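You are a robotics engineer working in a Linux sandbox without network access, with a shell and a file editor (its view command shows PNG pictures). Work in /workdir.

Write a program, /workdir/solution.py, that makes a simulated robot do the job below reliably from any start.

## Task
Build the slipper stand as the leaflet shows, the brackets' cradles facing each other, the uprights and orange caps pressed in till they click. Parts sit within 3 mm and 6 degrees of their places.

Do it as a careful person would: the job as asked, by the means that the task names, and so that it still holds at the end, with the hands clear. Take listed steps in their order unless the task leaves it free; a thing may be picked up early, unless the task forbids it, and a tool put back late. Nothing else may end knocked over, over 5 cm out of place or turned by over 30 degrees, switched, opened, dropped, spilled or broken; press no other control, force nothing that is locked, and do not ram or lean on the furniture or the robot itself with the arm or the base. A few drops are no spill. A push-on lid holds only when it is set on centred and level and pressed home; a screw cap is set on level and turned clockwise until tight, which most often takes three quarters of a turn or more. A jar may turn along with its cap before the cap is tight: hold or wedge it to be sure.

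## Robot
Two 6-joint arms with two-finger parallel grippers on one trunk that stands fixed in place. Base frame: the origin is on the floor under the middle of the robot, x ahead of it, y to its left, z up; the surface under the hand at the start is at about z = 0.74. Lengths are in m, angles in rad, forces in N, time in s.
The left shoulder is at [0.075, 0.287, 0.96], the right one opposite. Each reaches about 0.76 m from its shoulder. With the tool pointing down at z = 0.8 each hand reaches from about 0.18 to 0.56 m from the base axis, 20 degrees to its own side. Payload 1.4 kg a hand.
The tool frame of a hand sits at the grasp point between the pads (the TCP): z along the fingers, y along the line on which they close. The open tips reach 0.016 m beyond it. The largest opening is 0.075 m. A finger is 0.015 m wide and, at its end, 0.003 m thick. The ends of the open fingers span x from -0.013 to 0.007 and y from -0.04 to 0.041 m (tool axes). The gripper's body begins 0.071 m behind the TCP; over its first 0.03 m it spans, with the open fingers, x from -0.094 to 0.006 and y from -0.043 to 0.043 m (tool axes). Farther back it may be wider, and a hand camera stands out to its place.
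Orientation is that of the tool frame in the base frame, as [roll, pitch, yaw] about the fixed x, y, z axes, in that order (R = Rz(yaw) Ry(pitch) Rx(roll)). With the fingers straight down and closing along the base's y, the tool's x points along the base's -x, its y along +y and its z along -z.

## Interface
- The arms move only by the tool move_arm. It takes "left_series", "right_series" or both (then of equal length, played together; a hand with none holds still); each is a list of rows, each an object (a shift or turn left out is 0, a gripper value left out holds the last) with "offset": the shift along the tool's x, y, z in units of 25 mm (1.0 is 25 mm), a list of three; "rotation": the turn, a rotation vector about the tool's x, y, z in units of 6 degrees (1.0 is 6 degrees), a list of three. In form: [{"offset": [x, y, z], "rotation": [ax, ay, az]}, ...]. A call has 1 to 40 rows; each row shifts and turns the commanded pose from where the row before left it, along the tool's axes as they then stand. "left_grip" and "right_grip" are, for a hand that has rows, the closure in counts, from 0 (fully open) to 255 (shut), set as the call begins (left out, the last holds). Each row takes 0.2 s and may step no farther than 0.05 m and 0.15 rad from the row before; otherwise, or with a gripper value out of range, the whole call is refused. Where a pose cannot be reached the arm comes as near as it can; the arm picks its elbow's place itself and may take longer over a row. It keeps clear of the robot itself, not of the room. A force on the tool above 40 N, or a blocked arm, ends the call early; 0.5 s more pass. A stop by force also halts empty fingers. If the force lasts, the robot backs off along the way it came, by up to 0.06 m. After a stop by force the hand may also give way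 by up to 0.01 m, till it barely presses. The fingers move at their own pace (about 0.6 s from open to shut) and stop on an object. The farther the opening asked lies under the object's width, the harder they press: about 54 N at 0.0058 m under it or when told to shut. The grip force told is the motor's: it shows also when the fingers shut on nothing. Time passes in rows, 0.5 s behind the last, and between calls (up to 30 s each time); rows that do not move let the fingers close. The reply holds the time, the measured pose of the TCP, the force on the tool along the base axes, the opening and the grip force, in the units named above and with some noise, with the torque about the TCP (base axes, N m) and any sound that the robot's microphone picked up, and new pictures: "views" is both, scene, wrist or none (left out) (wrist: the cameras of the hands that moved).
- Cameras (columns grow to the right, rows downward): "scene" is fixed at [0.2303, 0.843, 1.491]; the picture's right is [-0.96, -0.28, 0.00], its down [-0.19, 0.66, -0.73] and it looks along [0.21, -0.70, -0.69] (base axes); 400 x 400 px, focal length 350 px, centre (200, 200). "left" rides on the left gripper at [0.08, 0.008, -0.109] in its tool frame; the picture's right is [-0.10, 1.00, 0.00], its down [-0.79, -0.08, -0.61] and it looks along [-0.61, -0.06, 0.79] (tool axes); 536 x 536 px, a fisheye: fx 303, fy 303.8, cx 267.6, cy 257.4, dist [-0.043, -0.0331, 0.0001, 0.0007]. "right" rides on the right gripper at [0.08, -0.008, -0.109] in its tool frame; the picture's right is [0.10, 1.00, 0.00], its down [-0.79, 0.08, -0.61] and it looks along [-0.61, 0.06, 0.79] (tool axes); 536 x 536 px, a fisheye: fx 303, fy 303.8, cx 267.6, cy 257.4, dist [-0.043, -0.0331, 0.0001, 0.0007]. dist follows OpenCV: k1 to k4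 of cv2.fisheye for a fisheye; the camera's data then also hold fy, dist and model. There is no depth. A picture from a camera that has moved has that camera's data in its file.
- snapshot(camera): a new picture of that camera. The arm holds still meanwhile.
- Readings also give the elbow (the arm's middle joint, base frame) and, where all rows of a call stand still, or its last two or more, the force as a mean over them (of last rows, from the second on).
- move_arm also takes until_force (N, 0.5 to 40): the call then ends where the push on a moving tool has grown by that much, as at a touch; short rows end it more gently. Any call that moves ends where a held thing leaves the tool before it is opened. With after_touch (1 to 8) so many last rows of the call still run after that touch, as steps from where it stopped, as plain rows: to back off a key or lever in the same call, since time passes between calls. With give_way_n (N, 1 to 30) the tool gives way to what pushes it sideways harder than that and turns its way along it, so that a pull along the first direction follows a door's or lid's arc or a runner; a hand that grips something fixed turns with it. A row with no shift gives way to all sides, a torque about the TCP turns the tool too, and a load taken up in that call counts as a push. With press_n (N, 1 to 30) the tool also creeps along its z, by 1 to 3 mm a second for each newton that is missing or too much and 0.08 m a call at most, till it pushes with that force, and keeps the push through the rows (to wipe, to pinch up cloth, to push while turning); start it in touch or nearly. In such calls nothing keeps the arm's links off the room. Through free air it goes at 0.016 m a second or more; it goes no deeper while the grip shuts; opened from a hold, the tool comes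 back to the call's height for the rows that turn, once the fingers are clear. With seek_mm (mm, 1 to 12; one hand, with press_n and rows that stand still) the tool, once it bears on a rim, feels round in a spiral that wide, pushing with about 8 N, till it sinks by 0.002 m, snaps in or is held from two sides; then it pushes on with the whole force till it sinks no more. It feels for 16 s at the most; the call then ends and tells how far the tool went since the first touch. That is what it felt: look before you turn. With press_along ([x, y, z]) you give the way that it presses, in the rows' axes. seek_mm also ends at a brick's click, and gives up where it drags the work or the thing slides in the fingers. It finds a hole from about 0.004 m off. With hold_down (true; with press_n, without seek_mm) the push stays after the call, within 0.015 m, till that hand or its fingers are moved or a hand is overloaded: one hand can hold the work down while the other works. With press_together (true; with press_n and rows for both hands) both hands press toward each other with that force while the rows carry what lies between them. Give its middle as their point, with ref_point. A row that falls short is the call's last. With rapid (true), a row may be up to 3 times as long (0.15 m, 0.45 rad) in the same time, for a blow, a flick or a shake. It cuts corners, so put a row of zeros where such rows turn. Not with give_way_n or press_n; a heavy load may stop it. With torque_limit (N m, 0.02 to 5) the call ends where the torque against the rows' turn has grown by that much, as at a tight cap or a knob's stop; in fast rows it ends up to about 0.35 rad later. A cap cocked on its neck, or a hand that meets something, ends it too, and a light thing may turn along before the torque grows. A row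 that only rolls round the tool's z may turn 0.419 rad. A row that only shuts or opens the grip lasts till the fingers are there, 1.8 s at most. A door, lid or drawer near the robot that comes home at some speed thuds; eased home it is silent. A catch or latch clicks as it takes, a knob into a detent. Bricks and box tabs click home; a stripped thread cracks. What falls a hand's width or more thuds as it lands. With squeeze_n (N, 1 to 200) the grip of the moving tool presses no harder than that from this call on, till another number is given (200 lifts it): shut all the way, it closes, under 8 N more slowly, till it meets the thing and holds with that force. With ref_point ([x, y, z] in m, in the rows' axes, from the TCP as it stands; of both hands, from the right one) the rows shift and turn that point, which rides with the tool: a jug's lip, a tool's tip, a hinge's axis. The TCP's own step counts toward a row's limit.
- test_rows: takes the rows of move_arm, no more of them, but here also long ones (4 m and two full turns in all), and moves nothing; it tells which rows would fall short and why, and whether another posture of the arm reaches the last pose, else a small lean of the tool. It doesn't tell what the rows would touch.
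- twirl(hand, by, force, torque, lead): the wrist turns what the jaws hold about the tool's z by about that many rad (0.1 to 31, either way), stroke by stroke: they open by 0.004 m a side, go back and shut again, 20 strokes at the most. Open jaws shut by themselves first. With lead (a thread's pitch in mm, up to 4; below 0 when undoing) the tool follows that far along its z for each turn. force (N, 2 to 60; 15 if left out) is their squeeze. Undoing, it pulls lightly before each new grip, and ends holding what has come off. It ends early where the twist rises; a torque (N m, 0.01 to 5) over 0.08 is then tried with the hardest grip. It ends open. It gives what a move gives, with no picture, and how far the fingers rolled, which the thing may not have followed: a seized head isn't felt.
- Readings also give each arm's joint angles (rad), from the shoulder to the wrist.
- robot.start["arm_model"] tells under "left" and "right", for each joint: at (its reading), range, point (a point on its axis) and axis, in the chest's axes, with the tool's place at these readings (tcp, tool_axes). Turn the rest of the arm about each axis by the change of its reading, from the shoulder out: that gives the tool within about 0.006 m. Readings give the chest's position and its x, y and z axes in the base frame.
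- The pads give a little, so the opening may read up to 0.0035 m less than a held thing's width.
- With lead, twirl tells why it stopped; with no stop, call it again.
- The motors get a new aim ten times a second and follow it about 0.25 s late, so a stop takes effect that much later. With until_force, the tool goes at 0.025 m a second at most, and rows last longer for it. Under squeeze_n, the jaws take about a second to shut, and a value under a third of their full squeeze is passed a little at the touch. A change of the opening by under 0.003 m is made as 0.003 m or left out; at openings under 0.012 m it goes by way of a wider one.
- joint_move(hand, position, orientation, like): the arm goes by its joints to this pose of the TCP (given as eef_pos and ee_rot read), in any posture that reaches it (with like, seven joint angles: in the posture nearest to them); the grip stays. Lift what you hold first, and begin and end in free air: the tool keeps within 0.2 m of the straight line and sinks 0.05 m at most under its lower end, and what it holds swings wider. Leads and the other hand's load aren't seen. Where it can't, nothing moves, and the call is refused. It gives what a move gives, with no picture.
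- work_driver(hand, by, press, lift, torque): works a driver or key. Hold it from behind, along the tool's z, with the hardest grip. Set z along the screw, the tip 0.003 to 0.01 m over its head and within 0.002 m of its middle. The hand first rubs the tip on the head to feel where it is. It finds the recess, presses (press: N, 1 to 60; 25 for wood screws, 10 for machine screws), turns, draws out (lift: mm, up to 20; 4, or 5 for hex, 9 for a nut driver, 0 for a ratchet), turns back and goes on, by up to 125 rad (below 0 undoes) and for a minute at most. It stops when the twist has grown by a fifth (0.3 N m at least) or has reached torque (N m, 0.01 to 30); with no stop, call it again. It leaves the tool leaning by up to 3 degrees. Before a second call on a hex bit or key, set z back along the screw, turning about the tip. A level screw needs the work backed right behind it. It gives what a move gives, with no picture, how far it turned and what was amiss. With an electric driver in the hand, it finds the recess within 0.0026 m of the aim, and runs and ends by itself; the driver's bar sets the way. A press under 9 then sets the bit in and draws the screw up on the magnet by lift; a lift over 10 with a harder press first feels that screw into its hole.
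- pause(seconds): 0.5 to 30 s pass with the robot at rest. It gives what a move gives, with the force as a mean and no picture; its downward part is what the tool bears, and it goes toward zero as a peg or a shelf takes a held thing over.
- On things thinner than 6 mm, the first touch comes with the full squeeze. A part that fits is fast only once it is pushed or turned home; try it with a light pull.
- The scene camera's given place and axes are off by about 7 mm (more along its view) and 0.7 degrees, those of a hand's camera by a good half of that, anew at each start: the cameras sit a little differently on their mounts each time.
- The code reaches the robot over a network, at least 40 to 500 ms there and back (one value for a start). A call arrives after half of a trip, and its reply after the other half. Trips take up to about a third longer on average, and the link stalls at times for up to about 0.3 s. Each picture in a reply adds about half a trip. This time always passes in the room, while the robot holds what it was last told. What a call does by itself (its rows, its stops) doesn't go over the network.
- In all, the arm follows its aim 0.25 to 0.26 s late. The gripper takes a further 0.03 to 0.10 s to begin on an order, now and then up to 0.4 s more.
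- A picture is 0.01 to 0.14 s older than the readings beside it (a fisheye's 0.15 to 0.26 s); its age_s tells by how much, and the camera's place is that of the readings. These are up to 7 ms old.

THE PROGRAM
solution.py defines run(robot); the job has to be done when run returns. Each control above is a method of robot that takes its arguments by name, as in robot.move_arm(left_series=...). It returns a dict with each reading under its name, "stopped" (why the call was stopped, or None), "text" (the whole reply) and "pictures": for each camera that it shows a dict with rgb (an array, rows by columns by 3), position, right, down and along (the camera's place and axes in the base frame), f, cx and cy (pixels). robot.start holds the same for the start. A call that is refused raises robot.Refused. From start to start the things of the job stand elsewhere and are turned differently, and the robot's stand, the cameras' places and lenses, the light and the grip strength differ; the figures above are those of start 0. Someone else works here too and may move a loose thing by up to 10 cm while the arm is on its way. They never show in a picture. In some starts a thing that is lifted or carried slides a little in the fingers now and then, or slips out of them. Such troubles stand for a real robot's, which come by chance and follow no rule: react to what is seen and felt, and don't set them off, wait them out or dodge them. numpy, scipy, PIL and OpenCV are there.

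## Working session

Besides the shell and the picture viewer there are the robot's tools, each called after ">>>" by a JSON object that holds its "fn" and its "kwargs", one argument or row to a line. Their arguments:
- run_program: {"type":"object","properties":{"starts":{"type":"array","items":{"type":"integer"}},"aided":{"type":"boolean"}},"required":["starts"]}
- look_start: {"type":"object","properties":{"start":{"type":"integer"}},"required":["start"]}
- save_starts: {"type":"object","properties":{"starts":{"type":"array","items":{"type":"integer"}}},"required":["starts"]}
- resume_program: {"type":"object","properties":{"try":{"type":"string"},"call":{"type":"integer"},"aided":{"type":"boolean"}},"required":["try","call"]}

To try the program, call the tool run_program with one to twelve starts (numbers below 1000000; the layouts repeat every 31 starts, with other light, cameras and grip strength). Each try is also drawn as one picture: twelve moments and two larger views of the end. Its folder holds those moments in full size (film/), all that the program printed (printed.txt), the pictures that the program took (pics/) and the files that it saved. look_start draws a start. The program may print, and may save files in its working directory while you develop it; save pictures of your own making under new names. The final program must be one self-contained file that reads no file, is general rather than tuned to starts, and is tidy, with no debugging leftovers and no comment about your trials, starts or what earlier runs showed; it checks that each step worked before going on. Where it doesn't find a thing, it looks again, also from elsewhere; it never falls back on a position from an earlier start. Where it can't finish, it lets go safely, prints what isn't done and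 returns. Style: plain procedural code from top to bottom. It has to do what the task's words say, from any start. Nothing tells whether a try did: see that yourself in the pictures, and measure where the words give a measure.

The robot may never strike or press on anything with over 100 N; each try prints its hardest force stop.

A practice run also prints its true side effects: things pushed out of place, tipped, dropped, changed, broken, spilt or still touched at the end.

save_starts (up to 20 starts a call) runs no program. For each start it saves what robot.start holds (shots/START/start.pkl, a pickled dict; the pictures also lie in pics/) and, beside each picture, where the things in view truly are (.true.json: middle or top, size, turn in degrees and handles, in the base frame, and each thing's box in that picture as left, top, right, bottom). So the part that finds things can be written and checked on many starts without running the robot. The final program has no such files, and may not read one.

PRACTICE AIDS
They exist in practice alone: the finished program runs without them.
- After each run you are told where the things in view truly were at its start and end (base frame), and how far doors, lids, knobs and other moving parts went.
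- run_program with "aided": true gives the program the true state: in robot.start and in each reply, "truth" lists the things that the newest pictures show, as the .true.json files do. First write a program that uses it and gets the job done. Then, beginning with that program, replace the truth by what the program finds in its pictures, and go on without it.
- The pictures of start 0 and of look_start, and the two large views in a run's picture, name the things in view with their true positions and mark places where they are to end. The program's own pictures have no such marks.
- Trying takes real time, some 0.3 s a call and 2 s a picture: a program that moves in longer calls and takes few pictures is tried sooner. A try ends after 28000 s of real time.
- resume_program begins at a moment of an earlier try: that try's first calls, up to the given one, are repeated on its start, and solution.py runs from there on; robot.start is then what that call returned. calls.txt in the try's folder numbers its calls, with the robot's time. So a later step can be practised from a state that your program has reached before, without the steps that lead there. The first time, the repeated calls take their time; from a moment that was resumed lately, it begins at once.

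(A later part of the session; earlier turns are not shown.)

```bash
cd /workdir; cat src/1_base.py src/2_shapes.py
```

```text
"""Builds the slipper stand in the leaflet's order: uprights, brackets, rods, caps.

Places are given in the frame of the work board: the origin is the middle of its top, x points away
from the robot and z up. Poses are 4 x 4 matrices. Each hand fits the outlines of the known shapes to
its pictures, which tells it where it truly is and where the parts are.
"""
import cv2
import numpy as np
from numpy.linalg import inv, norm
from scipy.linalg import block_diag
from scipy.spatial import ConvexHull
from scipy.spatial.transform import Rotation

DEG = np.pi / 180
X, Y, Z = np.eye(3)
ARMS = {}
PARTS = []
RANDOM = np.random.default_rng(0)


# ---------------------------------------------------------------- poses

def pose(place=(0, 0, 0), turn=(0, 0, 0)):
    """Poses from places and rotation vectors."""
    place, turn = np.broadcast_arrays(np.asarray(place, float), np.asarray(turn, float))
    T = np.zeros(place.shape[:-1] + (4, 4))
    T[..., :3, :3] = Rotation.from_rotvec(turn.reshape(-1, 3).copy()).as_matrix().reshape(place.shape + (3,))
    T[..., :3, 3] = place
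    T[..., 3, 3] = 1
    return T


def spin(axis, angle):
    return pose(turn=np.multiply.outer(angle, axis))


def twist(six):
    return pose(six[..., :3], six[..., 3:])


def untwist(T):
    turn = Rotation.from_matrix(T[..., :3, :3].reshape(-1, 3, 3)).as_rotvec()
    return np.concatenate([T[..., :3, 3], turn.reshape(T.shape[:-2] + (3,))], -1)


def carry(T, points):
    return np.asarray(points) @ np.swapaxes(T[..., :3, :3], -1, -2) + T[..., None, :3, 3]


def unit(v):
    return v / (norm(v, axis=-1, keepdims=True) + 1e-12)


def first(row):
    return row[0]


def grid(*ranges):
    return np.stack(np.meshgrid(*ranges, indexing='ij'), -1).reshape(-1, len(ranges))


# ---------------------------------------------------------------- shapes

UNKNOWN, DARK, WOOD, TABLE, METAL, ORANGE, PEG, HAND, CLOTH, HOLE = range(10)
BLACK = (DARK, HAND, CLOTH)
STAND_X, HALF_DEPTH, HALF_WIDTH = 0.03, 0.095, 0.15
SOCKET_TOP, CLOTH_TOP, TABLE_TOP = 0.0465, 0.0363, -0.012
CRADLES = np.array([0.063, 0.021, -0.021, -0.063])
HOLDERS = grid([0.035, 0.115], [-0.345, -0.405])
CUPS = grid([-0.125], [-0.225, -0.285, -0.345, -0.405])
FORKS = 0.221 + 0.055 * np.arange(4)


def solid(corners, stuff, outlined=True):
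    """A convex body: its corners, its face planes and its edges with the two faces that meet there."""
    corners = np.asarray(corners, float)
    hull = ConvexHull(corners)
    planes, face = np.unique(np.round(hull.equations, 6) + 0.0, axis=0, return_inverse=True)
    face = face.ravel()
    edges = [(tri[k - 1], tri[k - 2], face[i], face[beside[k]])
             for i, (tri, beside) in enumerate(zip(hull.simplices, hull.neighbors))
             for k in range(3) if face[i] < face[beside[k]]]
    middle = (corners.min(0) + corners.max(0)) / 2
    return dict(corners=corners, planes=planes, edges=np.array(edges), middle=middle,
                radius=norm(corners - middle, axis=1).max(), stuff=stuff, outlined=outlined)


def box(xs, ys, zs, stuff, outlined=True):
    return solid(grid(xs, ys, zs), stuff, outlined)


def lathe(profile, stuff, at=np.eye(4), sides=16):
    """A body of revolution about z, from (radius, z) pairs."""
    angle = np.arange(sides) * 2 * np.pi / sides
    ring = np.c_[np.cos(angle), np.sin(angle), 0 * angle] * (1 + (np.pi / sides) ** 2 / 6)
    return solid(carry(at, np.vstack([r * ring + z * Z for r, z in profile])), stuff)


def cylinder(radius, z0, z1, stuff, at=np.eye(4)):
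    return lathe([(radius, z0), (radius, z1)], stuff, at)


def hollow(radius, bore, z0, z1, stuff, x, y):
    """An upright sleeve with the mouth of its bore on top."""
    at = pose((x, y, 0))
    return [cylinder(radius, z0, z1, stuff, at), cylinder(bore, z1 - 0.002, z1 + 0.00002, HOLE, at)]


def board_shape():
    """The table, and the board with the parts' holders."""
    shape = [box((-0.1695, 0.1695), (-0.44, 0.44), (TABLE_TOP, 0), WOOD),
             box((-0.21, 0.25), (-0.58, 0.54), (-0.04, TABLE_TOP), TABLE, False)]
    for x, y in HOLDERS:
        shape += hollow(0.0116, 0.0062, 0, 0.0195, PEG, x, y)
    for x, y in CUPS:
        shape += hollow(0.0086, 0.0057, 0, 0.011, PEG, x, y)
    return shape + [box((x - 0.004, x + 0.004), (y + d - 0.002, y + d + 0.002), (0, 0.018), PEG, False)
                    for x, y, d in grid((-0.1, 0.1), FORKS, (-0.0085, 0.0085))]


def bottom_shape():
    """The origin lies in the middle, on the board."""
    shape = [box((-HALF_DEPTH, HALF_DEPTH), (-0.12, 0.12), (0.034, CLOTH_TOP), CLOTH, False)]
    for side in (-1, 1):
        along, y = pose((side * HALF_DEPTH, 0, 0.0325), X * np.pi / 2), side * HALF_WIDTH
        shape += [cylinder(0.0059, -0.139, 0.139, METAL, along), cylinder(0.007, -0.12, 0.12, CLOTH, along),
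                  box((-0.085, 0.085), (y - 0.0076, y + 0.0076), (0.022, 0.039), DARK)]
        for end in (-1, 1):
            shape += hollow(0.0117, 0.0071, 0, SOCKET_TOP, DARK, end * HALF_DEPTH, y)
    return shape


def bracket_shape():
    """Long along x, the cradles open toward -y, the origin in the middle of the underside."""
    shape = [box((-0.085, 0.085), (0.0045, 0.0088), (0.004, 0.031), DARK),
             box((-0.084, 0.084), (-0.0126, 0.0088), (0.004, 0.0157), DARK)]
    shape += [box((x + side * 0.0067, x + side * 0.0104), (-0.0128, 0.0088), (0.0157, 0.031), DARK)
              for x, side in grid(CRADLES, (-1, 1))]
    for end in (-1, 1):
        shape += hollow(0.0117, 0.007, 0, 0.0405, DARK, end * HALF_DEPTH, 0)
    return shape


# A finger's cross-sections: z, x from and to, inner and outer face.
FINGER = np.array([(0.0143, -0.0057, 0.0065, 0, 0.0027), (-0.012, -0.0285, 0.0064, 0.0007, 0.0075),
                   (-0.0507, -0.059, 0.0072, 0.0029, 0.0227), (-0.064, -0.067, 0.0072, 0.0029, 0.0229)])


def finger_shape(side):
    rings = [[(x1, side * inner, z), (x1, side * outer, z), (x0, side * inner, z), (x0, side * min(outer, 0.006), z)]
             for z, x0, x1, inner, outer in FINGER]
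    return [solid(rings[0] + rings[1], HAND), solid(rings[1] + rings[2] + rings[3], HAND)]


BOARD = board_shape()
FINGERS = {side: finger_shape(side) for side in (-1, 1)}
PALM = [box((-0.094, 0.012), (-0.062, 0.062), (-0.3, -0.06), HAND, False)]
SHAPES = {'bottom': bottom_shape(),
          'tube': [cylinder(0.0065, -0.052, 0.075, METAL), cylinder(0.0056, -0.075, -0.051, METAL)],
          'rod': [cylinder(0.0059, -0.153, 0.153, METAL)],
          'bracket': bracket_shape(),
          'cap': [lathe([(0.0117, -0.0047), (0.0117, 0.0057), (0.008, 0.008)], ORANGE, sides=20),
                  cylinder(0.005, -0.0155, -0.004, ORANGE)]}
# The point of a part that goes into its seat first, how deep it goes, and the ways in which the part can rest.
TIPS = {'tube': -0.075 * Z, 'bracket': 0 * Z, 'rod': -0.153 * Z, 'cap': -0.0155 * Z}
ENDS = {'tube': np.outer((-0.075, 0.02), Z), 'bracket': np.outer((-HALF_DEPTH, HALF_DEPTH), X),
        'rod': np.outer((-0.153, 0.153), Z), 'cap': np.outer((-0.0155, 0.008), Z)}
HALF_LENGTHS = {'tube': 0.075, 'bracket': 0.107, 'rod': 0.153, 'cap': 0.008}
DEPTHS = {'tube': 0.0205, 'bracket': 0.0202, 'rod': 0.0153, 'cap': 0.0108}
BRACKET_Z = SOCKET_TOP - DEPTHS['tube'] + 0.15 - DEPTHS['bracket']
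RESTS = {kind: [pose(height * Z, axis * angle * DEG) for height, angle in rests] for kind, axis, rests in (
    ('tube', Y, [(0.0065, 90), (0.075, 0)]), ('rod', Y, [(0.006, 90)]),
    ('bracket', X, [(0, 0), (0.0117, -90), (0.0126, 90), (0.0405, 180)]),
    ('cap', Y, [(0.0155, 0), (0.0117, 90), (0.008, 180), (0.0126, 55)]))}
```

```bash
cd /workdir; cat src/3_sight.py src/4_arm.py
```

```text
# ---------------------------------------------------------------- sight

def new_view(picture):
    axes = np.c_[picture['right'], picture['down'], picture['along']]
    return dict(rgb=picture['rgb'].astype(np.float32), dist=picture.get('dist'),
                focal=np.array([picture['f'], picture.get('fy', picture['f'])]),
                centre=np.array([picture['cx'], picture['cy']]), hand=[],
                camera=pose(picture['position'], Rotation.from_matrix(axes).as_rotvec()))


def bulge(view, angle):
    return 1 + np.polyval(np.r_[view['dist'][::-1], 0], np.minimum(angle, 1.25) ** 2)


def project(view, points):
    """Pixels of points in the camera's frame."""
    if view['dist'] is None:
        return view['centre'] + view['focal'] * points[..., :2] / np.maximum(points[..., 2:], 1e-3)
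    off = norm(points[..., :2], axis=-1, keepdims=True) + 1e-12
    angle = np.arctan2(off, points[..., 2:])
    return view['centre'] + view['focal'] * points[..., :2] * angle * bulge(view, angle) / off


def rays(view, pixels):
    flat = (pixels - view['centre']) / view['focal']
    angle = seen = norm(flat, axis=-1, keepdims=True)
    for _ in range(6):
        angle = seen / bulge(view, angle)
    return np.concatenate([np.sin(angle) * unit(flat), np.cos(angle)], -1)


def in_picture(view, pixels, margin=5):
    inside = ((pixels > margin) & (pixels < np.array(view['rgb'].shape[1::-1]) - 1 - margin)).all(-1)
    return inside & (norm(pixels - view['centre'], axis=-1) < 0.955 * view['focal'][0] - margin)


def sample(image, pixels):
    flat = pixels.reshape(-1, 2).astype(np.float32)
    padded = np.vstack([flat, np.zeros((4096 - len(flat) % 4096, 2), np.float32)]).reshape(-1, 4096, 2)
    values = cv2.remap(image, padded, None, cv2.INTER_LINEAR, borderMode=cv2.BORDER_REPLICATE)
    return values.reshape((-1,) + image.shape[2:])[:len(flat)].reshape(pixels.shape[:-1] + image.shape[2:])


def cast(bodies, eye, ways):
    """How far rays from the eye get, and the stuff and the number of the body that they meet."""
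    depth, stuff, which = np.full(len(ways), 9.0), np.zeros(len(ways), int), np.full(len(ways), -1)
    for k, (shape, T) in enumerate(bodies):
        origin, local = (eye - T[:3, 3]) @ T[:3, :3], ways @ T[:3, :3]
        for s in shape:
            to = s['middle'] - origin
            gap = to @ to - s['radius'] ** 2
            near = np.flatnonzero(local @ to > (np.sqrt(gap) if gap > 0 else -9))
            height = s['planes'][:, :3] @ origin + s['planes'][:, 3]
            front = height > 0
            if len(near) and front.any():
                closing = -local[near] @ s['planes'][:, :3].T
                enter = (height[front] / np.maximum(closing[:, front], 1e-9)).max(1)
                leave = (height[~front] / np.minimum(closing[:, ~front], -1e-9)).min(1, initial=9)
                hit = (enter < leave) & (enter < depth[near])
                depth[near[hit]], stuff[near[hit]], which[near[hit]] = enter[hit], s['stuff'], k
    return depth, stuff, which


def outline(shape, T, eye, spacing):
    """Rows of place, outward direction and stuff, spaced by an angle along the outlines as the eye sees them."""
    origin, rows = (eye - T[:3, 3]) @ T[:3, :3], [np.zeros((0, 7))]
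    for s in shape:
        front = s['planes'][:, :3] @ origin + s['planes'][:, 3] > 0
        edges = s['edges'][front[s['edges'][:, 2]] != front[s['edges'][:, 3]]]
        if not s['outlined'] or not len(edges):
            continue
        a, b = s['corners'][edges[:, 0]] - origin, s['corners'][edges[:, 1]] - origin
        span = np.r_[0, np.cumsum(norm(unit(a) - unit(b), axis=1))]
        along = np.interp(np.arange(spacing / 2, span[-1], spacing), span, np.arange(len(span)))
        e, share = along.astype(int), along[:, None] % 1
        share = share * norm(a[e], axis=1)[:, None] / (
            share * norm(a[e], axis=1)[:, None] + (1 - share) * norm(b[e], axis=1)[:, None])
        out = unit(np.cross(a, b))
        out *= np.sign(out @ (origin - s['middle']))[:, None]
        rows.append(np.c_[carry(T, origin + a[e] + share * (b - a)[e]), out[e] @ T[:3, :3].T,
                          np.full(len(e), s['stuff'])])
    return np.vstack(rows)


def expected_edges(view, bodies, use):
    """The visible outline points of the bodies numbered in use at which the stuff changes."""
    eye, to_camera = view['camera'][:3, 3], inv(view['camera'])
    rows = [outline(*bodies[k], eye, 4 / view['focal'][0]) for k in use]
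    rows = np.c_[np.vstack(rows), np.repeat(use, [len(r) for r in rows])]
    rows = rows[in_picture(view, project(view, carry(to_camera, rows[:, :3])))]
    way = unit(rows[:, :3] - eye)
    probes = [unit(way + step / view['focal'][0] * rows[:, 3:6]) for step in (0.5, 3, -0.5, -2)]
    depth, stuff, which = (a.reshape(4, -1) for a in cast(bodies, eye, np.vstack(probes)))
    far = norm(rows[:, :3] - eye, axis=1)
    keep = ((depth[0] > far - 0.003) & (depth[2] > far - 0.012) & (which[2] == rows[:, 7]) & (stuff[2] == rows[:, 6])
            & (stuff[0] == stuff[1]) & (stuff[2] == stuff[3]) & (stuff[0] != stuff[2])
            & ~(np.isin(stuff[0], BLACK + (HOLE,)) & np.isin(stuff[2], BLACK)) & ((stuff[0] != HAND) | (stuff[2] == ORANGE)))
    points, out, way = rows[keep, :3], rows[keep, 3:6], way[keep]
    pixels = project(view, carry(to_camera, points))
    along, across = (project(view, carry(to_camera, points + 1e-5 * d)) - pixels for d in (np.cross(way, out), out))
    normal = unit(along[:, ::-1] * (1, -1))
    gain = (across * normal).sum(1)[:, None] / 1e-5
    return dict(points=points, pixels=pixels, normal=normal * np.sign(gain), slope=out * np.abs(gain),
                body=which[2, keep], inner=stuff[2, keep], outer=stuff[0, keep])


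def tones(rgb):
    """Log brightness, warmth (wood) and redness (the caps)."""
    total = rgb.sum(-1) + 40
    return np.log(total), (rgb[..., 0] - rgb[..., 2]) / total, (rgb[..., 0] - rgb[..., 1]) / total


def find_edges(view, edges, reach):
    """For each expected point the outward offset in pixels of an edge of the right kind, its weight, and
    how much brighter its outside is."""
    steps = np.arange(-reach - 3, reach + 3.01, 0.5)
    lines = edges['pixels'][:, None] + steps[:, None] * edges['normal'][:, None]
    beside = edges['normal'][:, None, ::-1] * (1, -1)
    colour = sum(sample(view['rgb'], lines + k * beside) for k in (-1, 0, 1)) / 3
    sides = edges['inner'][:, None], edges['outer'][:, None]
    orange, hole, dark, wood, metal = ([np.isin(s, kinds) for s in sides]
                                       for kinds in (ORANGE, HOLE, BLACK, (WOOD, PEG), METAL))
    total = colour.sum(2, keepdims=True) + 40
    signal = np.where((metal[0] & wood[1])[..., None], colour / total * total.mean(1, keepdims=True) * 2, colour)
    rise = norm(signal[:, 4:] + signal[:, 3:-1] - signal[:, 1:-3] - signal[:, :-4], axis=2)[:, 3:-3] / 3
    inside, outside, steps = tones(colour[:, :-10]), tones(colour[:, 10:]), steps[5:-5]
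    light, warm, red = (b - a for a, b in zip(inside, outside))
    kind = np.select(orange + hole + dark + [wood[0] & wood[1]] + wood,
                     [-red / 0.08, red / 0.08, light / 0.4, -light / 0.4, light / 0.6, -light / 0.6,
                      1.5 * np.abs(light), -warm / 0.06, warm / 0.06], np.abs(light) / 0.4)
    weight = np.clip(kind, 0, 1) * np.minimum(1, rise / (0.01 * np.exp(np.maximum(inside[0], outside[0])) + 2))
    peak = np.zeros(rise.shape, bool)
    peak[:, 1:-1] = (rise[:, 1:-1] >= rise[:, :-2]) & (rise[:, 1:-1] > rise[:, 2:])
    strongest = (rise * (weight > 0.3)).max(1, keepdims=True) + 1e-6
    score = weight * peak * np.sqrt(np.minimum(rise / strongest, 1)) * np.exp(-0.5 * (steps / reach) ** 2)
    row, k = np.arange(len(score)), np.clip(score.argmax(1), 1, len(steps) - 2)
    curve = np.minimum(rise[row, k - 1] - 2 * rise[row, k] + rise[row, k + 1], -1e-6)
    offset = steps[k] + 0.25 * np.clip((rise[row, k - 1] - rise[row, k + 1]) / curve, -1, 1)
    return offset, weight[row, k] * (score[row, k] > 0.25), np.tanh(light[row, k])


def shifted(pivot, six):
    return pivot @ twist(six) @ inv(pivot)


def fit(views, bodies, use, groups, reaches):
    """Moves groups of bodies till the outlines of the bodies in use lie on the pictures' edges.

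    A group is its members' numbers, a pivot and the covariance of a twist about that; later groups ride on
    earlier ones. Returns the twists, the first one's new covariance, and for each body how many outline
    points were expected and how many were found."""
    shift = np.zeros(6 * len(groups) + 1)
    prior = block_diag(*[inv(doubt) for _, _, doubt in groups], 4)
    for reach in reaches:
        moved, twists, rows = list(bodies), shift[:-1].reshape(-1, 6), []
        for (members, pivot, _), six in list(zip(groups, twists))[::-1]:
            moved = [(s, shifted(pivot, six) @ T if k in members else T) for k, (s, T) in enumerate(moved)]
        for view in views:
            edges = expected_edges(view, moved + view['hand'], use)
            rows.append((edges['points'], edges['slope'], edges['body'], *find_edges(view, edges, reach)))
        points, slopes, body, offset, weight, glare = (np.concatenate(column) for column in zip(*rows))
        columns = []
        for (members, pivot, _), six in zip(groups, twists):
            slope = slopes @ pivot[:3, :3] * np.isin(body, members)[:, None]
            columns += [slope, np.cross(carry(inv(pivot), points) - six[:3], slope)]
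        J = np.column_stack(columns + [glare])
        wanted = offset + J[:, :-1] @ shift[:-1]
        for width in reach / np.array([1, 2, 3, 4, 4]):
            w = 0.25 * weight / (1 + ((wanted - J @ shift) / max(width, 0.7)) ** 2) ** 2
            information = J.T @ (w[:, None] * J) + prior
            shift = np.linalg.solve(information, J.T @ (w * wanted))
    found = (np.abs(wanted - J @ shift) < 1) & (weight > 0)
    return (shift[:-1].reshape(-1, 6), inv(information)[:6, :6],
            np.bincount(body, minlength=len(bodies)), np.bincount(body, found, len(bodies)))


def spread(*sigmas):
    """A covariance from three or one sigmas for the place in mm, and three or one for the turn in degrees."""
    return np.diag(np.r_[np.broadcast_to(sigmas[0], 3) / 1000, np.broadcast_to(sigmas[1], 3) * DEG] ** 2)


def likeness(view, hidden):
    """Pictures of how dark and how wooden each pixel looks, weighted by, and with, a third that is 0 where hidden."""
    light, warm, _ = tones(view['rgb'])
    level = np.exp(light - np.percentile(light[~hidden], 80))
    dark, wood = np.clip((0.55 - level) / 0.25, 0, 1), np.clip(warm / 0.1, 0, 1) * np.clip((level - 0.3) / 0.25, 0, 1)
    return (np.dstack([dark, wood, np.ones_like(dark)]) * ~hidden[..., None]).astype(np.float32)


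def agreement(image, pixels, stuff):
    """For each set of pixels, the correlation of a likeness picture with the stuff expected there."""
    values = sample(image, pixels)
    weight = values[..., 2:] * ((pixels > 0) & (pixels < image.shape[0] - 1)).all(-1, keepdims=True)
    total = weight.sum(1, keepdims=True) + 1e-6
    seen = values[..., :2] / np.maximum(values[..., 2:], 1e-3)
    wanted = np.c_[np.isin(stuff, (DARK, CLOTH)), np.isin(stuff, (WOOD, PEG, ORANGE))]
    a, b = (v - (v * weight).sum(1, keepdims=True) / total for v in (seen, wanted))
    return ((a * b * weight).sum(1) / np.sqrt((a * a * weight).sum(1) * (b * b * weight).sum(1) + 25)).mean(1)


# ---------------------------------------------------------------- arms

JOINTS = [0, 1, 3, 4, 5, 6]
AXES = np.array([Z, Y, Y, Y, X, Z])
FRICTION = np.array([7, 24, 18, 22, 16, 11]) / 1000
STIFFNESS = np.array([80, 80, 80, 10, 10, 10])
BACKLASH = np.array([2, 3, 3, 4, 4, 4]) / 1000
FIRST_DOUBT = np.diag(np.r_[0.018, 0.018, 0.008, 0.01, 0.01, 0.025, 0.015, 0.012, 0.012, 0.045, 0.025, 0.04,
                            0.0025, 0.0025, 0.005, [0.006] * 3, BACKLASH] ** 2)
FULL_OPENING = 0.075


def read_pose(reply, hand):
    return pose(reply[hand + '_eef_pos'], Rotation.from_euler('xyz', reply[hand + '_ee_rot']).as_rotvec())


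def new_arm(robot, hand):
    """An arm's state. Its joint angles count from the posture in which it points straight up.

    errors holds how the truth differs from the readings: the base's pose, the joints' zeros, the
    camera's mount and the joints' backlash of the moment."""
    start, model = robot.start, robot.start['arm_model'][hand]
    chest = np.eye(4)
    chest[:3] = np.c_[np.transpose(start['chest axes']), start['chest position']]
    upright = np.array([0, 0, 0, 0, 0, np.pi / 2, 0])
    T, points, signs = chest, [], []
    for j, axis in zip(JOINTS, AXES):
        point, way = np.array(model['point'][j]), unit(np.array(model['axis'][j]))
        points.append(carry(T, [point])[0])
        signs.append(np.sign(T[:3, :3] @ way @ axis))
        T = T @ pose(point) @ spin(way, upright[j] - model['at'][j]) @ pose(-point)
    points[0][2] = points[1][2]
    points[4] = points[5] = np.array([points[3][0], points[3][1], points[4][2]])
    links = np.diff(np.vstack([[0, 0, 0], *points, carry(T, [model['tcp']])]), axis=0)
    links[1:, 1] = 0
    tool = read_pose(start, hand)
    arm = dict(robot=robot, hand=hand, links=links, board=np.eye(4), command=tool, held=None, parked=False,
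               limits=np.sort((np.array(model['range']) - upright[:, None])[JOINTS] * np.c_[signs], axis=1),
               mount=inv(tool) @ new_view(start['pictures'][hand])['camera'], errors=np.zeros(24),
               doubt=FIRST_DOUBT, located=False, lag=np.array([-FRICTION, FRICTION]), sense=np.zeros(6), grip=0,
               mount_checks=0, heard='')
    arm['q'] = arm['aim'] = joints(arm, tool)
    take_reply(arm, start)
    return arm


def frames(arm, q):
    """The frames of the six joints and the tool as the readings have them, in the base frame."""
    out = [np.eye(4)]
    for j, axis in enumerate(AXES):
        out.append(out[-1] @ pose(arm['links'][j], q[..., j, None] * axis))
    return out[1:] + [out[-1] @ pose(arm['links'][6])]


def joints(arm, T):
    """The inverse of frames."""
    links = arm['links']
    wrist = T[..., :3, 3] - T[..., :3, :3] @ links[6] - links[0]
    swing = np.arctan2(wrist[..., 1], wrist[..., 0])
    R = spin(Z, -swing) @ T
    pitch = np.arctan2(R[..., 0, 2], R[..., 2, 2]) % (2 * np.pi)
    out = norm(wrist[..., :2], axis=-1) - links[1, 0] - links[4, 2] * np.sin(pitch)
    up = wrist[..., 2] - links[4, 2] * np.cos(pitch)
    a, b = norm(links[2]), norm(links[3])
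    bend = np.arccos(np.clip((out ** 2 + up ** 2 - a * a - b * b) / (2 * a * b), -1, 1))
    shoulder = np.arctan2(out, up) - np.arctan2(b * np.sin(bend), a + b * np.cos(bend))
    elbow = bend - np.arctan2(links[3, 0], links[3, 2])
    return np.stack([swing, shoulder, elbow, pitch - shoulder - elbow, -np.arcsin(np.clip(R[..., 1, 2], -1, 1)),
                     np.arctan2(R[..., 1, 0], R[..., 1, 1])], -1)


def base_of(arm, errors=None):
    """The base frame's true pose on the board."""
    return twist((arm['errors'] if errors is None else errors)[..., :6]) @ inv(arm['board'])


def true_frames(arm, q, errors=None):
    errors = arm['errors'] if errors is None else errors
    return [base_of(arm, errors) @ T for T in frames(arm, q + errors[..., 6:12] + errors[..., 18:])]


def tool_of(arm, q=None):
    return true_frames(arm, arm['q'] if q is None else q)[6]


def joints_for(arm, T):
    """The readings at which the tool truly has this pose."""
    return joints(arm, inv(base_of(arm)) @ T) - arm['errors'][6:12] - arm['errors'][18:]


def camera_of(arm, q, errors=None):
    errors = arm['errors'] if errors is None else errors
    return true_frames(arm, q, errors)[6] @ arm['mount'] @ twist(errors[..., 12:18])


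def jacobian(arm, q, point):
    F = np.array(true_frames(arm, q)[:6])
    axes = np.einsum('jab,jb->ja', F[:, :3, :3], AXES)
    return np.c_[np.cross(axes, point - F[:, :3, 3]), axes].T


def learn(arm, measure, shift, before, after):
    """Takes a measured twist of a pose that depends on the arm's errors into these errors."""
    now = measure(arm['errors'])
    J = untwist(inv(now) @ measure(arm['errors'] + 1e-5 * np.eye(24))).T / 1e-5
    gain = arm['doubt'] @ J.T @ inv(before)
    for _ in range(3):
        arm['errors'] = arm['errors'] + gain @ untwist(inv(measure(arm['errors'])) @ now @ twist(shift))
    arm['doubt'] = arm['doubt'] - gain @ (before - after) @ gain.T


def doubt_of(arm, measure, doubt):
    J = untwist(inv(measure(arm['errors'])) @ measure(arm['errors'] + 1e-5 * np.eye(24))).T / 1e-5
    return J @ doubt @ J.T


def heard_in(reply):
    return ' '.join(line for line in reply['text'].splitlines() if 'heard' in line)


def take_reply(arm, reply):
    """Notes the readings. What was known of the backlash fades as the arm moves."""
    hand = arm['hand']
    q = joints(arm, read_pose(reply, hand))
    kept = np.r_[np.ones(18), np.full(6, np.exp(-norm(q - arm['q']) / 0.4))]
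    arm.update(q=q, errors=arm['errors'] * kept, width=reply[hand + '_grip_width'], stopped=reply['stopped'],
               doubt=arm['doubt'] * np.outer(kept, kept) + np.diag(np.pad(BACKLASH, (18, 0)) ** 2 * (1 - kept ** 2)),
               force=np.array(reply[hand + '_ft_force']), text=reply['text'], heard=arm['heard'] + heard_in(reply))


def resync(arm):
    """Makes the commanded pose a known one again after a call that ended early."""
    T = frames(arm, arm['q'])[6]
    if 'is now the measured one' not in arm['text']:
        take_reply(arm, arm['robot'].joint_move(hand=arm['hand'], position=T[:3, 3].tolist(),
                                                orientation=Rotation.from_matrix(T[:3, :3]).as_euler('xyz').tolist()))
    arm.update(command=T, aim=joints(arm, T))


def send(arm, aims, opening=None, **options):
    """Commands a series of joint angles, one or more rows each, and the fingers' opening."""
    hand, series = arm['hand'], [arm['aim']]
    for aim in aims:
        step = untwist(inv(frames(arm, series[-1])[6]) @ frames(arm, aim)[6])
        count = int(max(norm(step[:3]) / 0.045, norm(step[3:]) / 0.14)) + 1
        series += list(np.linspace(series[-1], aim, count + 1)[1:])
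    if opening is not None:
        arm['grip'] = int(round(255 * (1 - np.clip(opening / FULL_OPENING, 0, 1))))
    for k in range(1, len(series), 40):
        poses = frames(arm, np.array(series[k:k + 40]))[6]
        steps = untwist(inv(np.concatenate([[arm['command']], poses[:-1]])) @ poses)
        rows = [{'offset': (s[:3] / 0.025).tolist(), 'rotation': (s[3:] / (6 * DEG)).tolist()} for s in steps]
        take_reply(arm, arm['robot'].move_arm(**{hand + '_series': rows, hand + '_grip': arm['grip']}, **options))
        arm.update(command=poses[-1], aim=series[k + len(poses) - 1], parked=False)
        if arm['stopped'] or 'out of reach' in arm['text']:
            return False
    return True


def lag_of(arm, sense):
    """How far the command has to lead joints that move in this sense (-1 to 1)."""
    return arm['lag'].mean(0) + sense * (arm['lag'][1] - arm['lag'][0]) / 2


def follow(arm, path, opening=None):
    """Moves through joint angles, leading each joint by its friction, which it learns on the way."""
    aims, last, run = [], arm['q'], np.zeros(6)
    for q in path:
        arm['sense'] = np.clip(arm['sense'] + (q - last) / 0.003, -1, 1)
        run = np.where(run * (q - last) < 0, 0, run) + q - last
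        aims.append(q + lag_of(arm, arm['sense']))
        last = q
    if not send(arm, aims + aims[-1:], opening):
        resync(arm)
        return False
    lag = arm['aim'] - arm['q']
    for j in np.flatnonzero((np.abs(run) > 0.02) & (np.abs(lag) < 2 * FRICTION + 0.01)):
        arm['lag'][int(run[j] > 0), j] += 0.5 * (lag[j] - arm['lag'][int(run[j] > 0), j])
    return True


def eased(corners, counts):
    """Rows along a broken line in joint space that start and end gently; counts are the legs' lengths in rows."""
    marks = np.r_[0, np.cumsum(counts) + 1e-6 * np.arange(1, len(counts) + 1)]
    t = np.linspace(0, 1, int(np.ceil(1.3 * marks[-1])) + 2)[1:]
    t = (t - 0.6 * np.sin(2 * np.pi * t) / (2 * np.pi)) * marks[-1]
    return np.array([np.interp(t, marks, column) for column in np.transpose(corners)]).T


def glide(arm, goal, pace=0.012, opening=None):
    """Moves the tool in a straight line, by about pace a row."""
    now = tool_of(arm)
    step = untwist(inv(now) @ goal)
    count = max(norm(step[:3]) / pace, norm(step[3:]) / (4 * pace))
    return follow(arm, joints_for(arm, now @ twist(eased([np.zeros(6), step], [count]))), opening)


def miss_of(arm, goal, point):
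    """How far a point on the tool is from where it would be with the tool at the goal, and the turn that is missing."""
    now = tool_of(arm)
    return np.r_[(carry(goal, [point]) - carry(now, [point]))[0], untwist(goal @ inv(now))[3:]]


def nudge(arm, miss, point, slack):
    """One small correction. Joints that would have to turn back by very little are left alone."""
    J = jacobian(arm, arm['q'], carry(tool_of(arm), [point])[0]) / slack[:, None]
    effort = np.array([60., 60, 60, 40, 40, 40])
    for _ in range(2):
        step = np.linalg.solve(J.T @ J + np.diag(effort ** 2), J.T @ (miss / slack))
        effort[(step * arm['sense'] < 0) & (np.abs(step) < 0.3 * FRICTION)] *= 6
    step[np.abs(step) < 0.0007] = 0
    sense, lag = np.sign(step), arm['aim'] - arm['q']
    lead = np.where(sense * lag > 0.75 * sense * lag_of(arm, sense), lag, 0.85 * lag_of(arm, sense))
    arm['sense'] = np.where(sense == 0, arm['sense'], sense)
    return send(arm, [np.where(sense == 0, arm['aim'], arm['q'] + step + lead)])


def settle(arm, goal, point, slack, tries=6):
    """Corrects the tool's pose by the readings till it is within the slack (place of the point, turn)."""
    for _ in range(tries):
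        miss = miss_of(arm, goal, point)
        if (np.abs(miss) < slack).all():
            return True
        if not nudge(arm, miss, point, slack):
            resync(arm)
    return (np.abs(miss_of(arm, goal, point)) < 2 * slack).all()
```

```bash
cd /workdir; cat src/5_look.py src/8_handle.py
```

```text
# ---------------------------------------------------------------- looking

def scene_picture(reply):
    """The scene camera's view, and its likeness picture without the arms."""
    view = new_view(reply['pictures']['scene'])
    hidden = np.zeros(view['rgb'].shape[:2], np.uint8)
    for arm in ARMS.values():
        F = frames(arm, arm['q'])
        line = [F[1][:3, 3], F[2][:3, 3], F[3][:3, 3], F[4][:3, 3], F[6][:3, 3] - 0.03 * F[6][:3, 2]]
        for point in carry(inv(view['camera']), np.vstack([np.linspace(a, b, 8) for a, b in zip(line, line[1:])])):
            if point[2] > 0.1:
                radius = int(0.065 * view['focal'][0] / point[2])
                cv2.circle(hidden, project(view, point).astype(int).tolist(), radius, 1, -1)
    return view, likeness(view, hidden > 0)


def find_board(view, image):
    """The board's pose in the base frame, from the scene camera, and how well it agrees with the picture."""
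    best = np.array([0.45, 0.06, 0])
    for step, counts, blur in ((0.02, (9, 12, 3), 3), (0.005, (4, 4, 4), 1.5)):
        eye = carry(inv(pose((best[0], best[1], 0.752), Z * best[2])), [view['camera'][:3, 3]])[0]
        ways = unit(grid(np.arange(-0.2, 0.22, 0.018), np.arange(-0.48, 0.5, 0.018), [0]) - eye)
        depth, stuff, _ = cast([(BOARD, np.eye(4)), (SHAPES['bottom'], pose(STAND_X * X))], eye, ways)
        tries = best + grid(*(np.arange(-n, n + 1) for n in counts)) * (step, step, 3 * step)
        boards = pose(tries * (1, 1, 0) + 0.752 * Z, tries * Z)
        pixels = project(view, carry(inv(view['camera']) @ boards, eye + np.minimum(depth, 1.5)[:, None] * ways))
        scores = agreement(cv2.GaussianBlur(image, (0, 0), blur), pixels, stuff)
        best = tries[scores.argmax()]
    return boards[scores.argmax()], scores.max()


def new_part(kind, T=None):
    """A part has a pose (None while it is lost) or an arm that holds it. What stands on the bottom rides with it.
    A fresh part has been made sure of; a firm one sits in a holder and serves as a landmark."""
    PARTS.append(dict(kind=kind, number=len(PARTS) + 1, pose=T, arm=None, hold=None, rides=kind == 'bottom',
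                      done=kind == 'bottom', fresh=T is not None, firm=T is not None, clicked=False, seen=(0, 0),
                      last=np.array([0, -0.33, 0]), searches=0, stops=[]))


def place_of(part):
    return part['pose'] if part['arm'] is None else tool_of(part['arm']) @ part['hold']


def hand_bodies(arm):
    T = tool_of(arm)
    return [(FINGERS[side], T @ pose(Y * side * arm['width'] / 2)) for side in (-1, 1)] + [(PALM, T)]


def known_bodies():
    """The board and the parts by their numbers; lost ones have no shape."""
    return [(BOARD, np.eye(4))] + [([], np.eye(4)) if p['pose'] is None else (SHAPES[p['kind']], place_of(p))
                                   for p in PARTS]


def measure_mount(arm, view):
    """Learns from the outlines of the fingers how the camera sits on the hand."""
    def mount(errors):
        return twist(errors[..., 12:18])

    view['camera'], doubt = camera_of(arm, arm['q']), doubt_of(arm, mount, arm['doubt'])
    reaches = (20, 14, 10, 6, 4, 3) if doubt[2, 2] > 0.002 ** 2 else (6, 4, 3)
    twists, after, _, found = fit([view], hand_bodies(arm), [0, 1], [([0, 1, 2], view['camera'], doubt)], reaches)
    if found.sum() > 60:
        learn(arm, mount, untwist(inv(twist(twists[0]))), doubt, after)
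        arm['mount_checks'] += 1


def rough_match(view, bodies, own, doubt):
    """The twist of the bodies about the camera with which the picture's dark and wooden areas agree best."""
    pixels = grid(np.arange(4, 536, 7.), np.arange(4, 536, 7.))
    ways, camera = rays(view, pixels), view['camera']
    hidden = (cast(own, camera[:3, 3], ways @ camera[:3, :3].T)[1] > 0) | ~in_picture(view, pixels)
    hidden = cv2.dilate(hidden.reshape(76, 76).T.astype(np.uint8), np.ones((3, 3), np.uint8))
    image = likeness(view, cv2.resize(hidden, view['rgb'].shape[1::-1], interpolation=cv2.INTER_NEAREST) > 0)
    best, scatter = np.zeros(6), doubt
    for blur in (6, 4, 2.5, 1.5):
        eye, blurred = camera @ inv(twist(best)), cv2.GaussianBlur(image, (0, 0), blur)
        ways = rays(view, RANDOM.uniform(0, 536, (2500, 2))) @ eye[:3, :3].T
        depth, stuff, _ = cast(bodies, eye[:3, 3], ways)
        points, stuff = carry(inv(camera), eye[:3, 3] + depth[:, None] * ways)[stuff > 0], stuff[stuff > 0]
        for _ in range(3):
            tries = RANDOM.multivariate_normal(best, scatter, 120)
            scores = agreement(blurred, project(view, carry(twist(tries), points)), stuff)
            elite = tries[np.argsort(scores - 0.001 * (tries @ inv(doubt) * tries).sum(1))[-20:]]
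            best, scatter = elite.mean(0), 0.3 * scatter + 1.1 * np.cov(elite.T)
    return best


def leeway(part):
    """The pivot and the covariance of the small moves that a part may have made."""
    if part['arm'] is not None:
        return tool_of(part['arm']), spread((1.5, 1, 1.5), (0.7, 2, 0.7))
    T = part['pose']
    if part['kind'] == 'bottom':
        return T, spread((1.5, 1.5, 0.01), (0.003, 0.003, 0.5))
    if part['kind'] == 'tube' and T[2, 2] > 0.9:
        return pose(T[:3, 3] - 0.065 * T[:3, 2]), spread(1, (1.5, 1.5, 0.01))
    return pose(T[:3, 3]), spread(2, 1.5) if part['rides'] else spread((3, 3, 0.5), (0.5, 0.5, 2))


def tried(part, T, pivot, doubt, views, reaches):
    """Fits a part to the views from a pose. Returns a score, the new pose, and the outline points expected and found."""
    bodies, number = known_bodies(), part['number']
    bodies[number] = SHAPES[part['kind']], T
    twists, _, count, found = fit(views, bodies, [number], [([number], pivot, doubt)], reaches)
    T = shifted(pivot, twists[0]) @ T
    corners = carry(T, np.vstack([s['corners'] for s in SHAPES[part['kind']]]))
    sunk = -clearance(np.pad(corners, ((0, 0), (0, 1)))[None], [(BOARD[:1] + ROOM[:1], np.eye(4))])[0][0]
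    return found[number] - (0.55 + 100 * max(sunk - 0.002, 0)) * count[number], T, (count[number], found[number])


def refit(part, view):
    """Seeks a part that is badly seen in ever wider circles round where it should be."""
    (pivot, doubt), T = leeway(part), place_of(part)
    if part['arm'] is not None:
        doubt = spread((1.5, 0.3, 1.5), (0.2, 2.5, 0.2))
    best = tried(part, T, pivot, doubt, [view], (2.5,))
    for scale in np.repeat([2, 4, 8], [3, 8, 14 * (part['arm'] is not None)]):
        if best[2][1] > 0.8 * best[2][0]:
            break
        start = shifted(pivot, scale * RANDOM.multivariate_normal(np.zeros(6), doubt)) @ T
        score, *rest = tried(part, start, pivot, 4 * doubt, [view], (12, 8, 5, 3, 2.5))
        best = max(best, (score - 1 - 0.5 * scale, *rest), key=first)
    part['seen'] = best[2]
    if not is_missing(part):
        part.update({'pose': best[1]} if part['arm'] is None else {'hold': inv(tool_of(part['arm'])) @ best[1]})


def is_missing(part):
    count, found = part['seen']
    return count > 12 and found < 0.5 * count


def locate(arm, view, watched=()):
    """Finds where the camera truly is, and with it the stand, the watched parts and what the hand holds.

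    Till the picture agrees well with what is known, it searches ever wider."""
    def camera(errors):
        return camera_of(arm, arm['q'], errors)

    view['camera'], view['hand'], bodies = camera(arm['errors']), hand_bodies(arm), known_bodies()
    world = [0] + [p['number'] for p in PARTS if p['arm'] is None]
    known = [0] + [p['number'] for p in PARTS if p['firm']]
    watched = [p for p in PARTS if p['arm'] is arm or any(p is w for w in watched) and p['pose'] is not None]
    groups = [([p['number'] for p in PARTS if p['rides']], *leeway(PARTS[0]))]
    groups += [([p['number']], *leeway(p)) for p in watched]
    use = sorted(set(known + [p['number'] for p in watched]))
    new, best = not arm['located'], (0,)
    for scale, enough in ((1, 0.9), (3, 0.78), (4, 0.72), (5, 0.7), (10, 0))[2 * new:]:
        widened = arm['doubt'] + (scale - 1) ** 2 / 250 * FIRST_DOUBT * (np.arange(24) < 12)
        doubt, rough = doubt_of(arm, camera, widened), np.zeros(6)
        if scale > 3:
            own = [b for k, b in enumerate(bodies) if k not in world] + view['hand']
            rough = rough_match(view, [bodies[k] for k in world], own, doubt)
        turn = shifted(view['camera'], rough)
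        moved = [(s, turn @ T if k in world else T) for k, (s, T) in enumerate(bodies)]
        pivots = [(members, turn @ pivot if members[0] in world else pivot, c * (scale ** 2 if members[0] == 1 else 1))
                  for members, pivot, c in groups]
        twists, after, count, found = fit([view], moved, use, [(world, view['camera'], doubt)] + pivots,
                                          (16, 12, 9, 7, 5, 3, 2.5)[0 if scale in (3, 5) else 3:])
        share = found[known].sum() / max(count[known].sum(), 80)
        if share > best[0] + 0.01 * scale:
            best = share, widened, twist(twists[0]) @ twist(rough), doubt, after, twists[1:], count, found
        if best[0] > enough:
            break
    view['share'] = best[0]
    if best[0] < (0.68 if new else 0.55):
        return False
    _, arm['doubt'], move, doubt, after, twists, count, found = best
    learn(arm, camera, untwist(inv(move)), doubt, after)
    view['camera'], view['hand'], arm['located'] = camera(arm['errors']), hand_bodies(arm), True
    for (members, pivot, _), six in list(zip(groups, twists))[::-1]:
        for part in (PARTS[k - 1] for k in members):
            part['seen'] = count[part['number']], found[part['number']]
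            if found[members].sum() > 0.45 * count[members].sum():
                key, move = ('pose', shifted(pivot, six)) if part['arm'] is None else ('hold', twist(six))
                part[key] = move @ part[key]
    for part in watched:
        if part['seen'][1] < 0.7 * part['seen'][0]:
            refit(part, view)
    return True


def look(arm, *watched):
    view = new_view(arm['robot'].snapshot(camera=arm['hand'])['pictures'][arm['hand']])
    arm['q'] = joints(arm, view['camera'] @ inv(arm['mount']))
    arm['doubt'] = arm['doubt'] + np.diag(np.pad(BACKLASH, (18, 0)) ** 2 / 4)
    if arm['held'] is None and arm['mount_checks'] < 3 and arm['width'] < 0.04:
        measure_mount(arm, view)
    view['sure'] = locate(arm, view, watched)
    return view




# ---------------------------------------------------------------- handling

SLACKS = {kind: np.r_[np.array(place) / 1000, np.array(turn) * DEG] for kind, place, turn in (
    ('tube', (0.5, 0.5, 1.5), (0.8, 0.8, 4)), ('bracket', (0.5, 0.5, 1.5), (1, 0.5, 0.25)),
    ('rod', (1, 0.6, 1.5), (0.4, 4, 0.4)), ('cap', (0.5, 0.5, 1.5), (2, 2, 5)), ('hand', (1, 1, 1), (1.5, 1.5, 2)))}
# How far above its place a part may be and yet be guided by its seat.
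ENGAGED = {'tube': 0.012, 'bracket': 0.007, 'rod': 0.005, 'cap': 0.006}
TOPS = {'tube': 0.075 * Z, 'cap': 0.008 * Z}
TOE = np.array([0.0055, 0, 0.0143])


def is_held(arm):
    """Whether the part is still between the fingers; if not, it is lost."""
    part = arm['held']
    if part is not None and arm['width'] < 0.004:
        lose(part)
        arm['held'] = None
    return arm['held'] is not None


def withdraw(arm, opening):
    send(arm, [arm['aim']] * 3, opening)
    return glide(arm, backed(tool_of(arm), 0.05))


def pick(arm, part, grasp):
    """Takes a part and lifts it; says whether the hand has it."""
    width, origin = float(thickness(part['kind'], inv(grasp))), np.zeros(3)
    part.update(fresh=False, firm=False)
    if not travel(arm, backed(part['pose'] @ grasp, 0.05), width + 0.016):
        return False
    for distance in (0.022, 0.008):
        if not look(arm, part)['sure'] or is_missing(part):
            return False
        glide(arm, backed(part['pose'] @ grasp, distance))
    settle(arm, backed(part['pose'] @ grasp, 0.006), origin, 2 * SLACKS['hand'])
    settle(arm, part['pose'] @ grasp, origin, SLACKS['hand'], 4)
    offset = untwist(inv(tool_of(arm)) @ part['pose'] @ grasp) * (1, 0, 1, 0, 1, 0)
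    send(arm, [arm['aim']] * 4, 0)
    if abs(arm['width'] + 0.001 - width) > 0.004:
        withdraw(arm, width + 0.016)
        return False
    part.update(arm=arm, hold=twist(offset) @ inv(grasp), rides=False)
    arm['held'] = part
    glide(arm, raised(tool_of(arm), 0.04), 0.008)
    return is_held(arm)


def lower(arm, goal, tip, slack, depth):
    """Goes down to just past the goal in small steps, till the part is held up. In a hole it lets that guide it."""
    stalls = 0
    for _ in range(20):
        miss = miss_of(arm, goal, tip)
        if miss[2] > 0.001 or stalls == 2:
            break
        step = miss * np.r_[[depth + miss[2] < 0.002] * 2, 1, 1, 1, 1]
        step[2] = -0.004
        if not nudge(arm, step, tip, slack):
            resync(arm)
            break
        stalls = stalls + 1 if miss_of(arm, goal, tip)[2] < miss[2] + 0.0012 else 0


def push(arm, force, point):
    """Bears down at a point on the tool, by commanding each joint as far on as it will give under that force."""
    give = jacobian(arm, arm['q'], carry(tool_of(arm), [point])[0])[2] * -force / STIFFNESS
    arm['sense'] = np.clip(give / 0.01, -1, 1)
    if not send(arm, np.linspace(arm['aim'], arm['q'] + give + lag_of(arm, arm['sense']), 3)[1:]):
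        resync(arm)


def press(arm, point, forces):
    """Presses harder and harder till there is a click or the tool strays, and relaxes; says whether it clicked."""
    start = tool_of(arm)
    for force in forces:
        miss = miss_of(arm, start, point)
        if 'snap' in arm['heard'] or norm(miss[:2]) > 0.008 or miss[2] > 0.03:
            break
        push(arm, force, point)
    push(arm, 0, point)
    return 'snap' in arm['heard']


def put(arm, part, seat):
    """Takes the held part to a seat and lowers it in; says whether it went in."""
    kind, depth = part['kind'], seat['depth']
    slack = SLACKS[kind] if depth else 2 * SLACKS['hand']

    def goal(height):
        return raised(seat_pose(seat), height) @ inv(part['hold'])

    def tip():
        return carry(part['hold'], [TIPS[kind]])[0]

    arm['heard'] = ''
    for attempt in range(8):
        if norm(miss_of(arm, goal(depth + 0.012), tip())[:3]) > 0.02 or attempt == 0:
            look(arm)
            cost, seat = suited(arm, seat)
            if not travel(arm, goal(depth + 0.02)):
                if is_held(arm):
                    continue
        for height, loose in ((0.008, 2), (0.003, 1))[:2 if depth else 1]:
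            if not is_held(arm):
                return False
            look(arm)
            settle(arm, goal(depth + height), tip(), loose * slack)
        lower(arm, goal(0 if seat['final'] or not depth else 0.005), tip(), slack, depth)
        if depth and kind != 'rod' and (seat['final'] or -miss_of(arm, goal(0), tip())[2] > ENGAGED[kind]):
            press(arm, tip(), (5, 9))
        if not depth or not is_held(arm):
            return is_held(arm)
        look(arm)
        miss = miss_of(arm, goal(0), tip())
        if 'snap' in arm['heard'] or -0.005 < -miss[2] < ENGAGED[kind] and norm(miss[:2]) < 0.005:
            return True
        glide(arm, raised(tool_of(arm), depth + 0.008 + miss[2]), 0.006)
    return False


def let_go(arm, seat):
    """Opens the fingers and draws back. The part then rests as its seat makes it, about where it was held."""
    part, T = arm['held'], seat_pose(seat)
    push(arm, 0, np.zeros(3))
    off = untwist(inv(pose(T[:3, 3])) @ place_of(part) @ inv(T) @ pose(T[:3, 3]))
    if norm(off[:3]) < 0.01 and (off[2] < 0.002 or not seat['depth']):
        off[2:5] = 0
    part.update(pose=shifted(pose(T[:3, 3]), off) @ T, arm=None, rides=seat['rides'], clicked='snap' in arm['heard'])
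    part['stops'].append(T[:3, 3])
    arm['held'] = None
    withdraw(arm, arm['width'] + 0.016)


def make_move(move):
    """Takes a part to a seat, or, where it won't go in, sets it down elsewhere; then looks how it sits."""
    arm, part, seat = move['arm'], move['part'], move['seat']
    kind, home = part['kind'], new_seat(part['pose'], DEPTHS[part['kind']] * part['firm'])
    if not pick(arm, part, move['grasp']):
        return
    if not put(arm, part, seat) and is_held(arm):
        for _, seat in sorted((suited(arm, s) for s in [home] + half_way_seats(part)), key=first)[:3]:
            if put(arm, part, seat) or not is_held(arm):
                break
    if seat['final'] and kind in TOPS and is_held(arm):
        press(arm, carry(part['hold'], [TIPS[kind]])[0], range(10, 23, 3))
    if is_held(arm):
        let_go(arm, seat)
        part['fresh'] = look(arm, part)['sure'] and not is_missing(part)


def press_home(part):
    """Presses a part that stands in its seat down with the tips of the shut fingers, till it clicks."""
    def top():
        return pose(carry(part['pose'], [TOPS[part['kind']]])[0])

    turns, ways = aimed(*(grid(np.arange(-120, 121, 10), np.arange(10, 46, 5)) * DEG).T) @ pose(-TOE), []
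    for arm in ARMS.values():
        tools = top() @ turns
        q = joints_for(arm, np.array([tools, raised(tools, 0.03)]))
        cost = strain(arm, q).sum(0) + 30 * (1 + tools[:, 2, 2]) + 20 * q[0, :, 4] ** 2 + 0.5 * arm['parked']
        cost[clearance(arm_balls(arm, q[0], 0), obstacles(arm, part))[0] < 0.003] = np.inf
        ways.append((cost.min(), arm, turns[cost.argmin()]))
    cost, arm, turn = min(ways, key=first)
    part['fresh'] = False
    if np.isinf(cost) or not travel(arm, raised(top() @ turn, 0.03), 0):
        return
    for height in (0.012, 0.004):
        if not look(arm, part)['sure'] or is_missing(part):
            return
        settle(arm, raised(top() @ turn, height), TOE, SLACKS['hand'] * (1, 1, 2, 2, 2, 2))
    arm['heard'] = ''
    lower(arm, raised(top() @ turn, -0.004), TOE, SLACKS['hand'], 0.006)
    part['clicked'] = press(arm, TOE, range(6, 34, 3))
    glide(arm, raised(tool_of(arm), 0.03))


# ---------------------------------------------------------------- the job

def take_stock(kind):
    """Marks as done the parts of a kind that are home; returns the seats that are still to be filled."""
    seats = []
    for seat in final_seats(kind):
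        for part in (p for p in PARTS if p['kind'] == kind and not p['done']):
            if part['clicked'] if kind in TOPS else part['fresh']:
                if sits_in(part, seat, 0.02 if part['clicked'] else 0.004):
                    part.update(done=True, rides=True, firm=kind != 'rod')
                    part['pose'] = seat_pose(seat) if part['firm'] else part['pose']
        if not any(p['kind'] == kind and p['done'] and sits_in(p, seat, 0.02) for p in PARTS):
            seats.append(seat)
    return seats


def fit_all(kind):
    """Brings all parts of a kind home; says whether that worked."""
    for _ in range(24):
        seats = take_stock(kind)
        if not seats:
            return True
        parts = [p for p in PARTS if p['kind'] == kind and not p['done']]
        known = [p for p in parts if p['pose'] is not None]
        lost = [p for p in parts if p['pose'] is None and p['searches'] < (1 if known else 2)]
        standing = [p for p in known if kind in TOPS and sits_in(p, seats[0], ENGAGED[kind])]
        if lost:
            search(lost[0])
        elif standing:
            press_home(standing[0]) if standing[0]['fresh'] else inspect(standing[0])
        elif known:
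            move = best_move(known, seats[0])
            if not move['part']['fresh']:
                inspect(move['part'])
            elif np.isfinite(move['cost']):
                make_move(move)
            else:
                inspect(known[RANDOM.integers(len(known))])
        else:
            break
    return not take_stock(kind)


def get_bearings(robot):
    """Finds the board and the parts, and lets each hand learn where it truly is."""
    for hand in ('left', 'right'):
        ARMS[hand] = new_arm(robot, hand)
    new_part('bottom', pose(STAND_X * X))
    for x, y in HOLDERS:
        new_part('tube', pose((x, y, 0.075)))
    for y in FORKS:
        new_part('rod', pose((0, y, 0.016), Y * np.pi / 2))
    for kind in ['bracket'] * 2 + ['cap'] * 4:
        new_part(kind)
    board, score = find_board(*scene_picture(robot.start))
    for arm in ARMS.values():
        arm['board'] = board
    for arm in ARMS.values():
        park(arm)
    board, score = max((board, score), find_board(*scene_picture(robot.snapshot(camera='scene'))), key=lambda b: b[1])
    for arm in ARMS.values():
        arm['board'] = board
    for point, distance in (((0, 0.22, 0), 0.33), ((0, 0.33, 0), 0.26), ((-0.08, 0.2, 0), 0.22)):
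        view_of(np.array(point), distance)
    pick_out([view for point, distance in (((0, -0.2, 0), 0.33), ((-0.08, -0.36, 0), 0.3), ((0.1, -0.33, 0), 0.3))
              for view in view_of(np.array(point), distance)])
```

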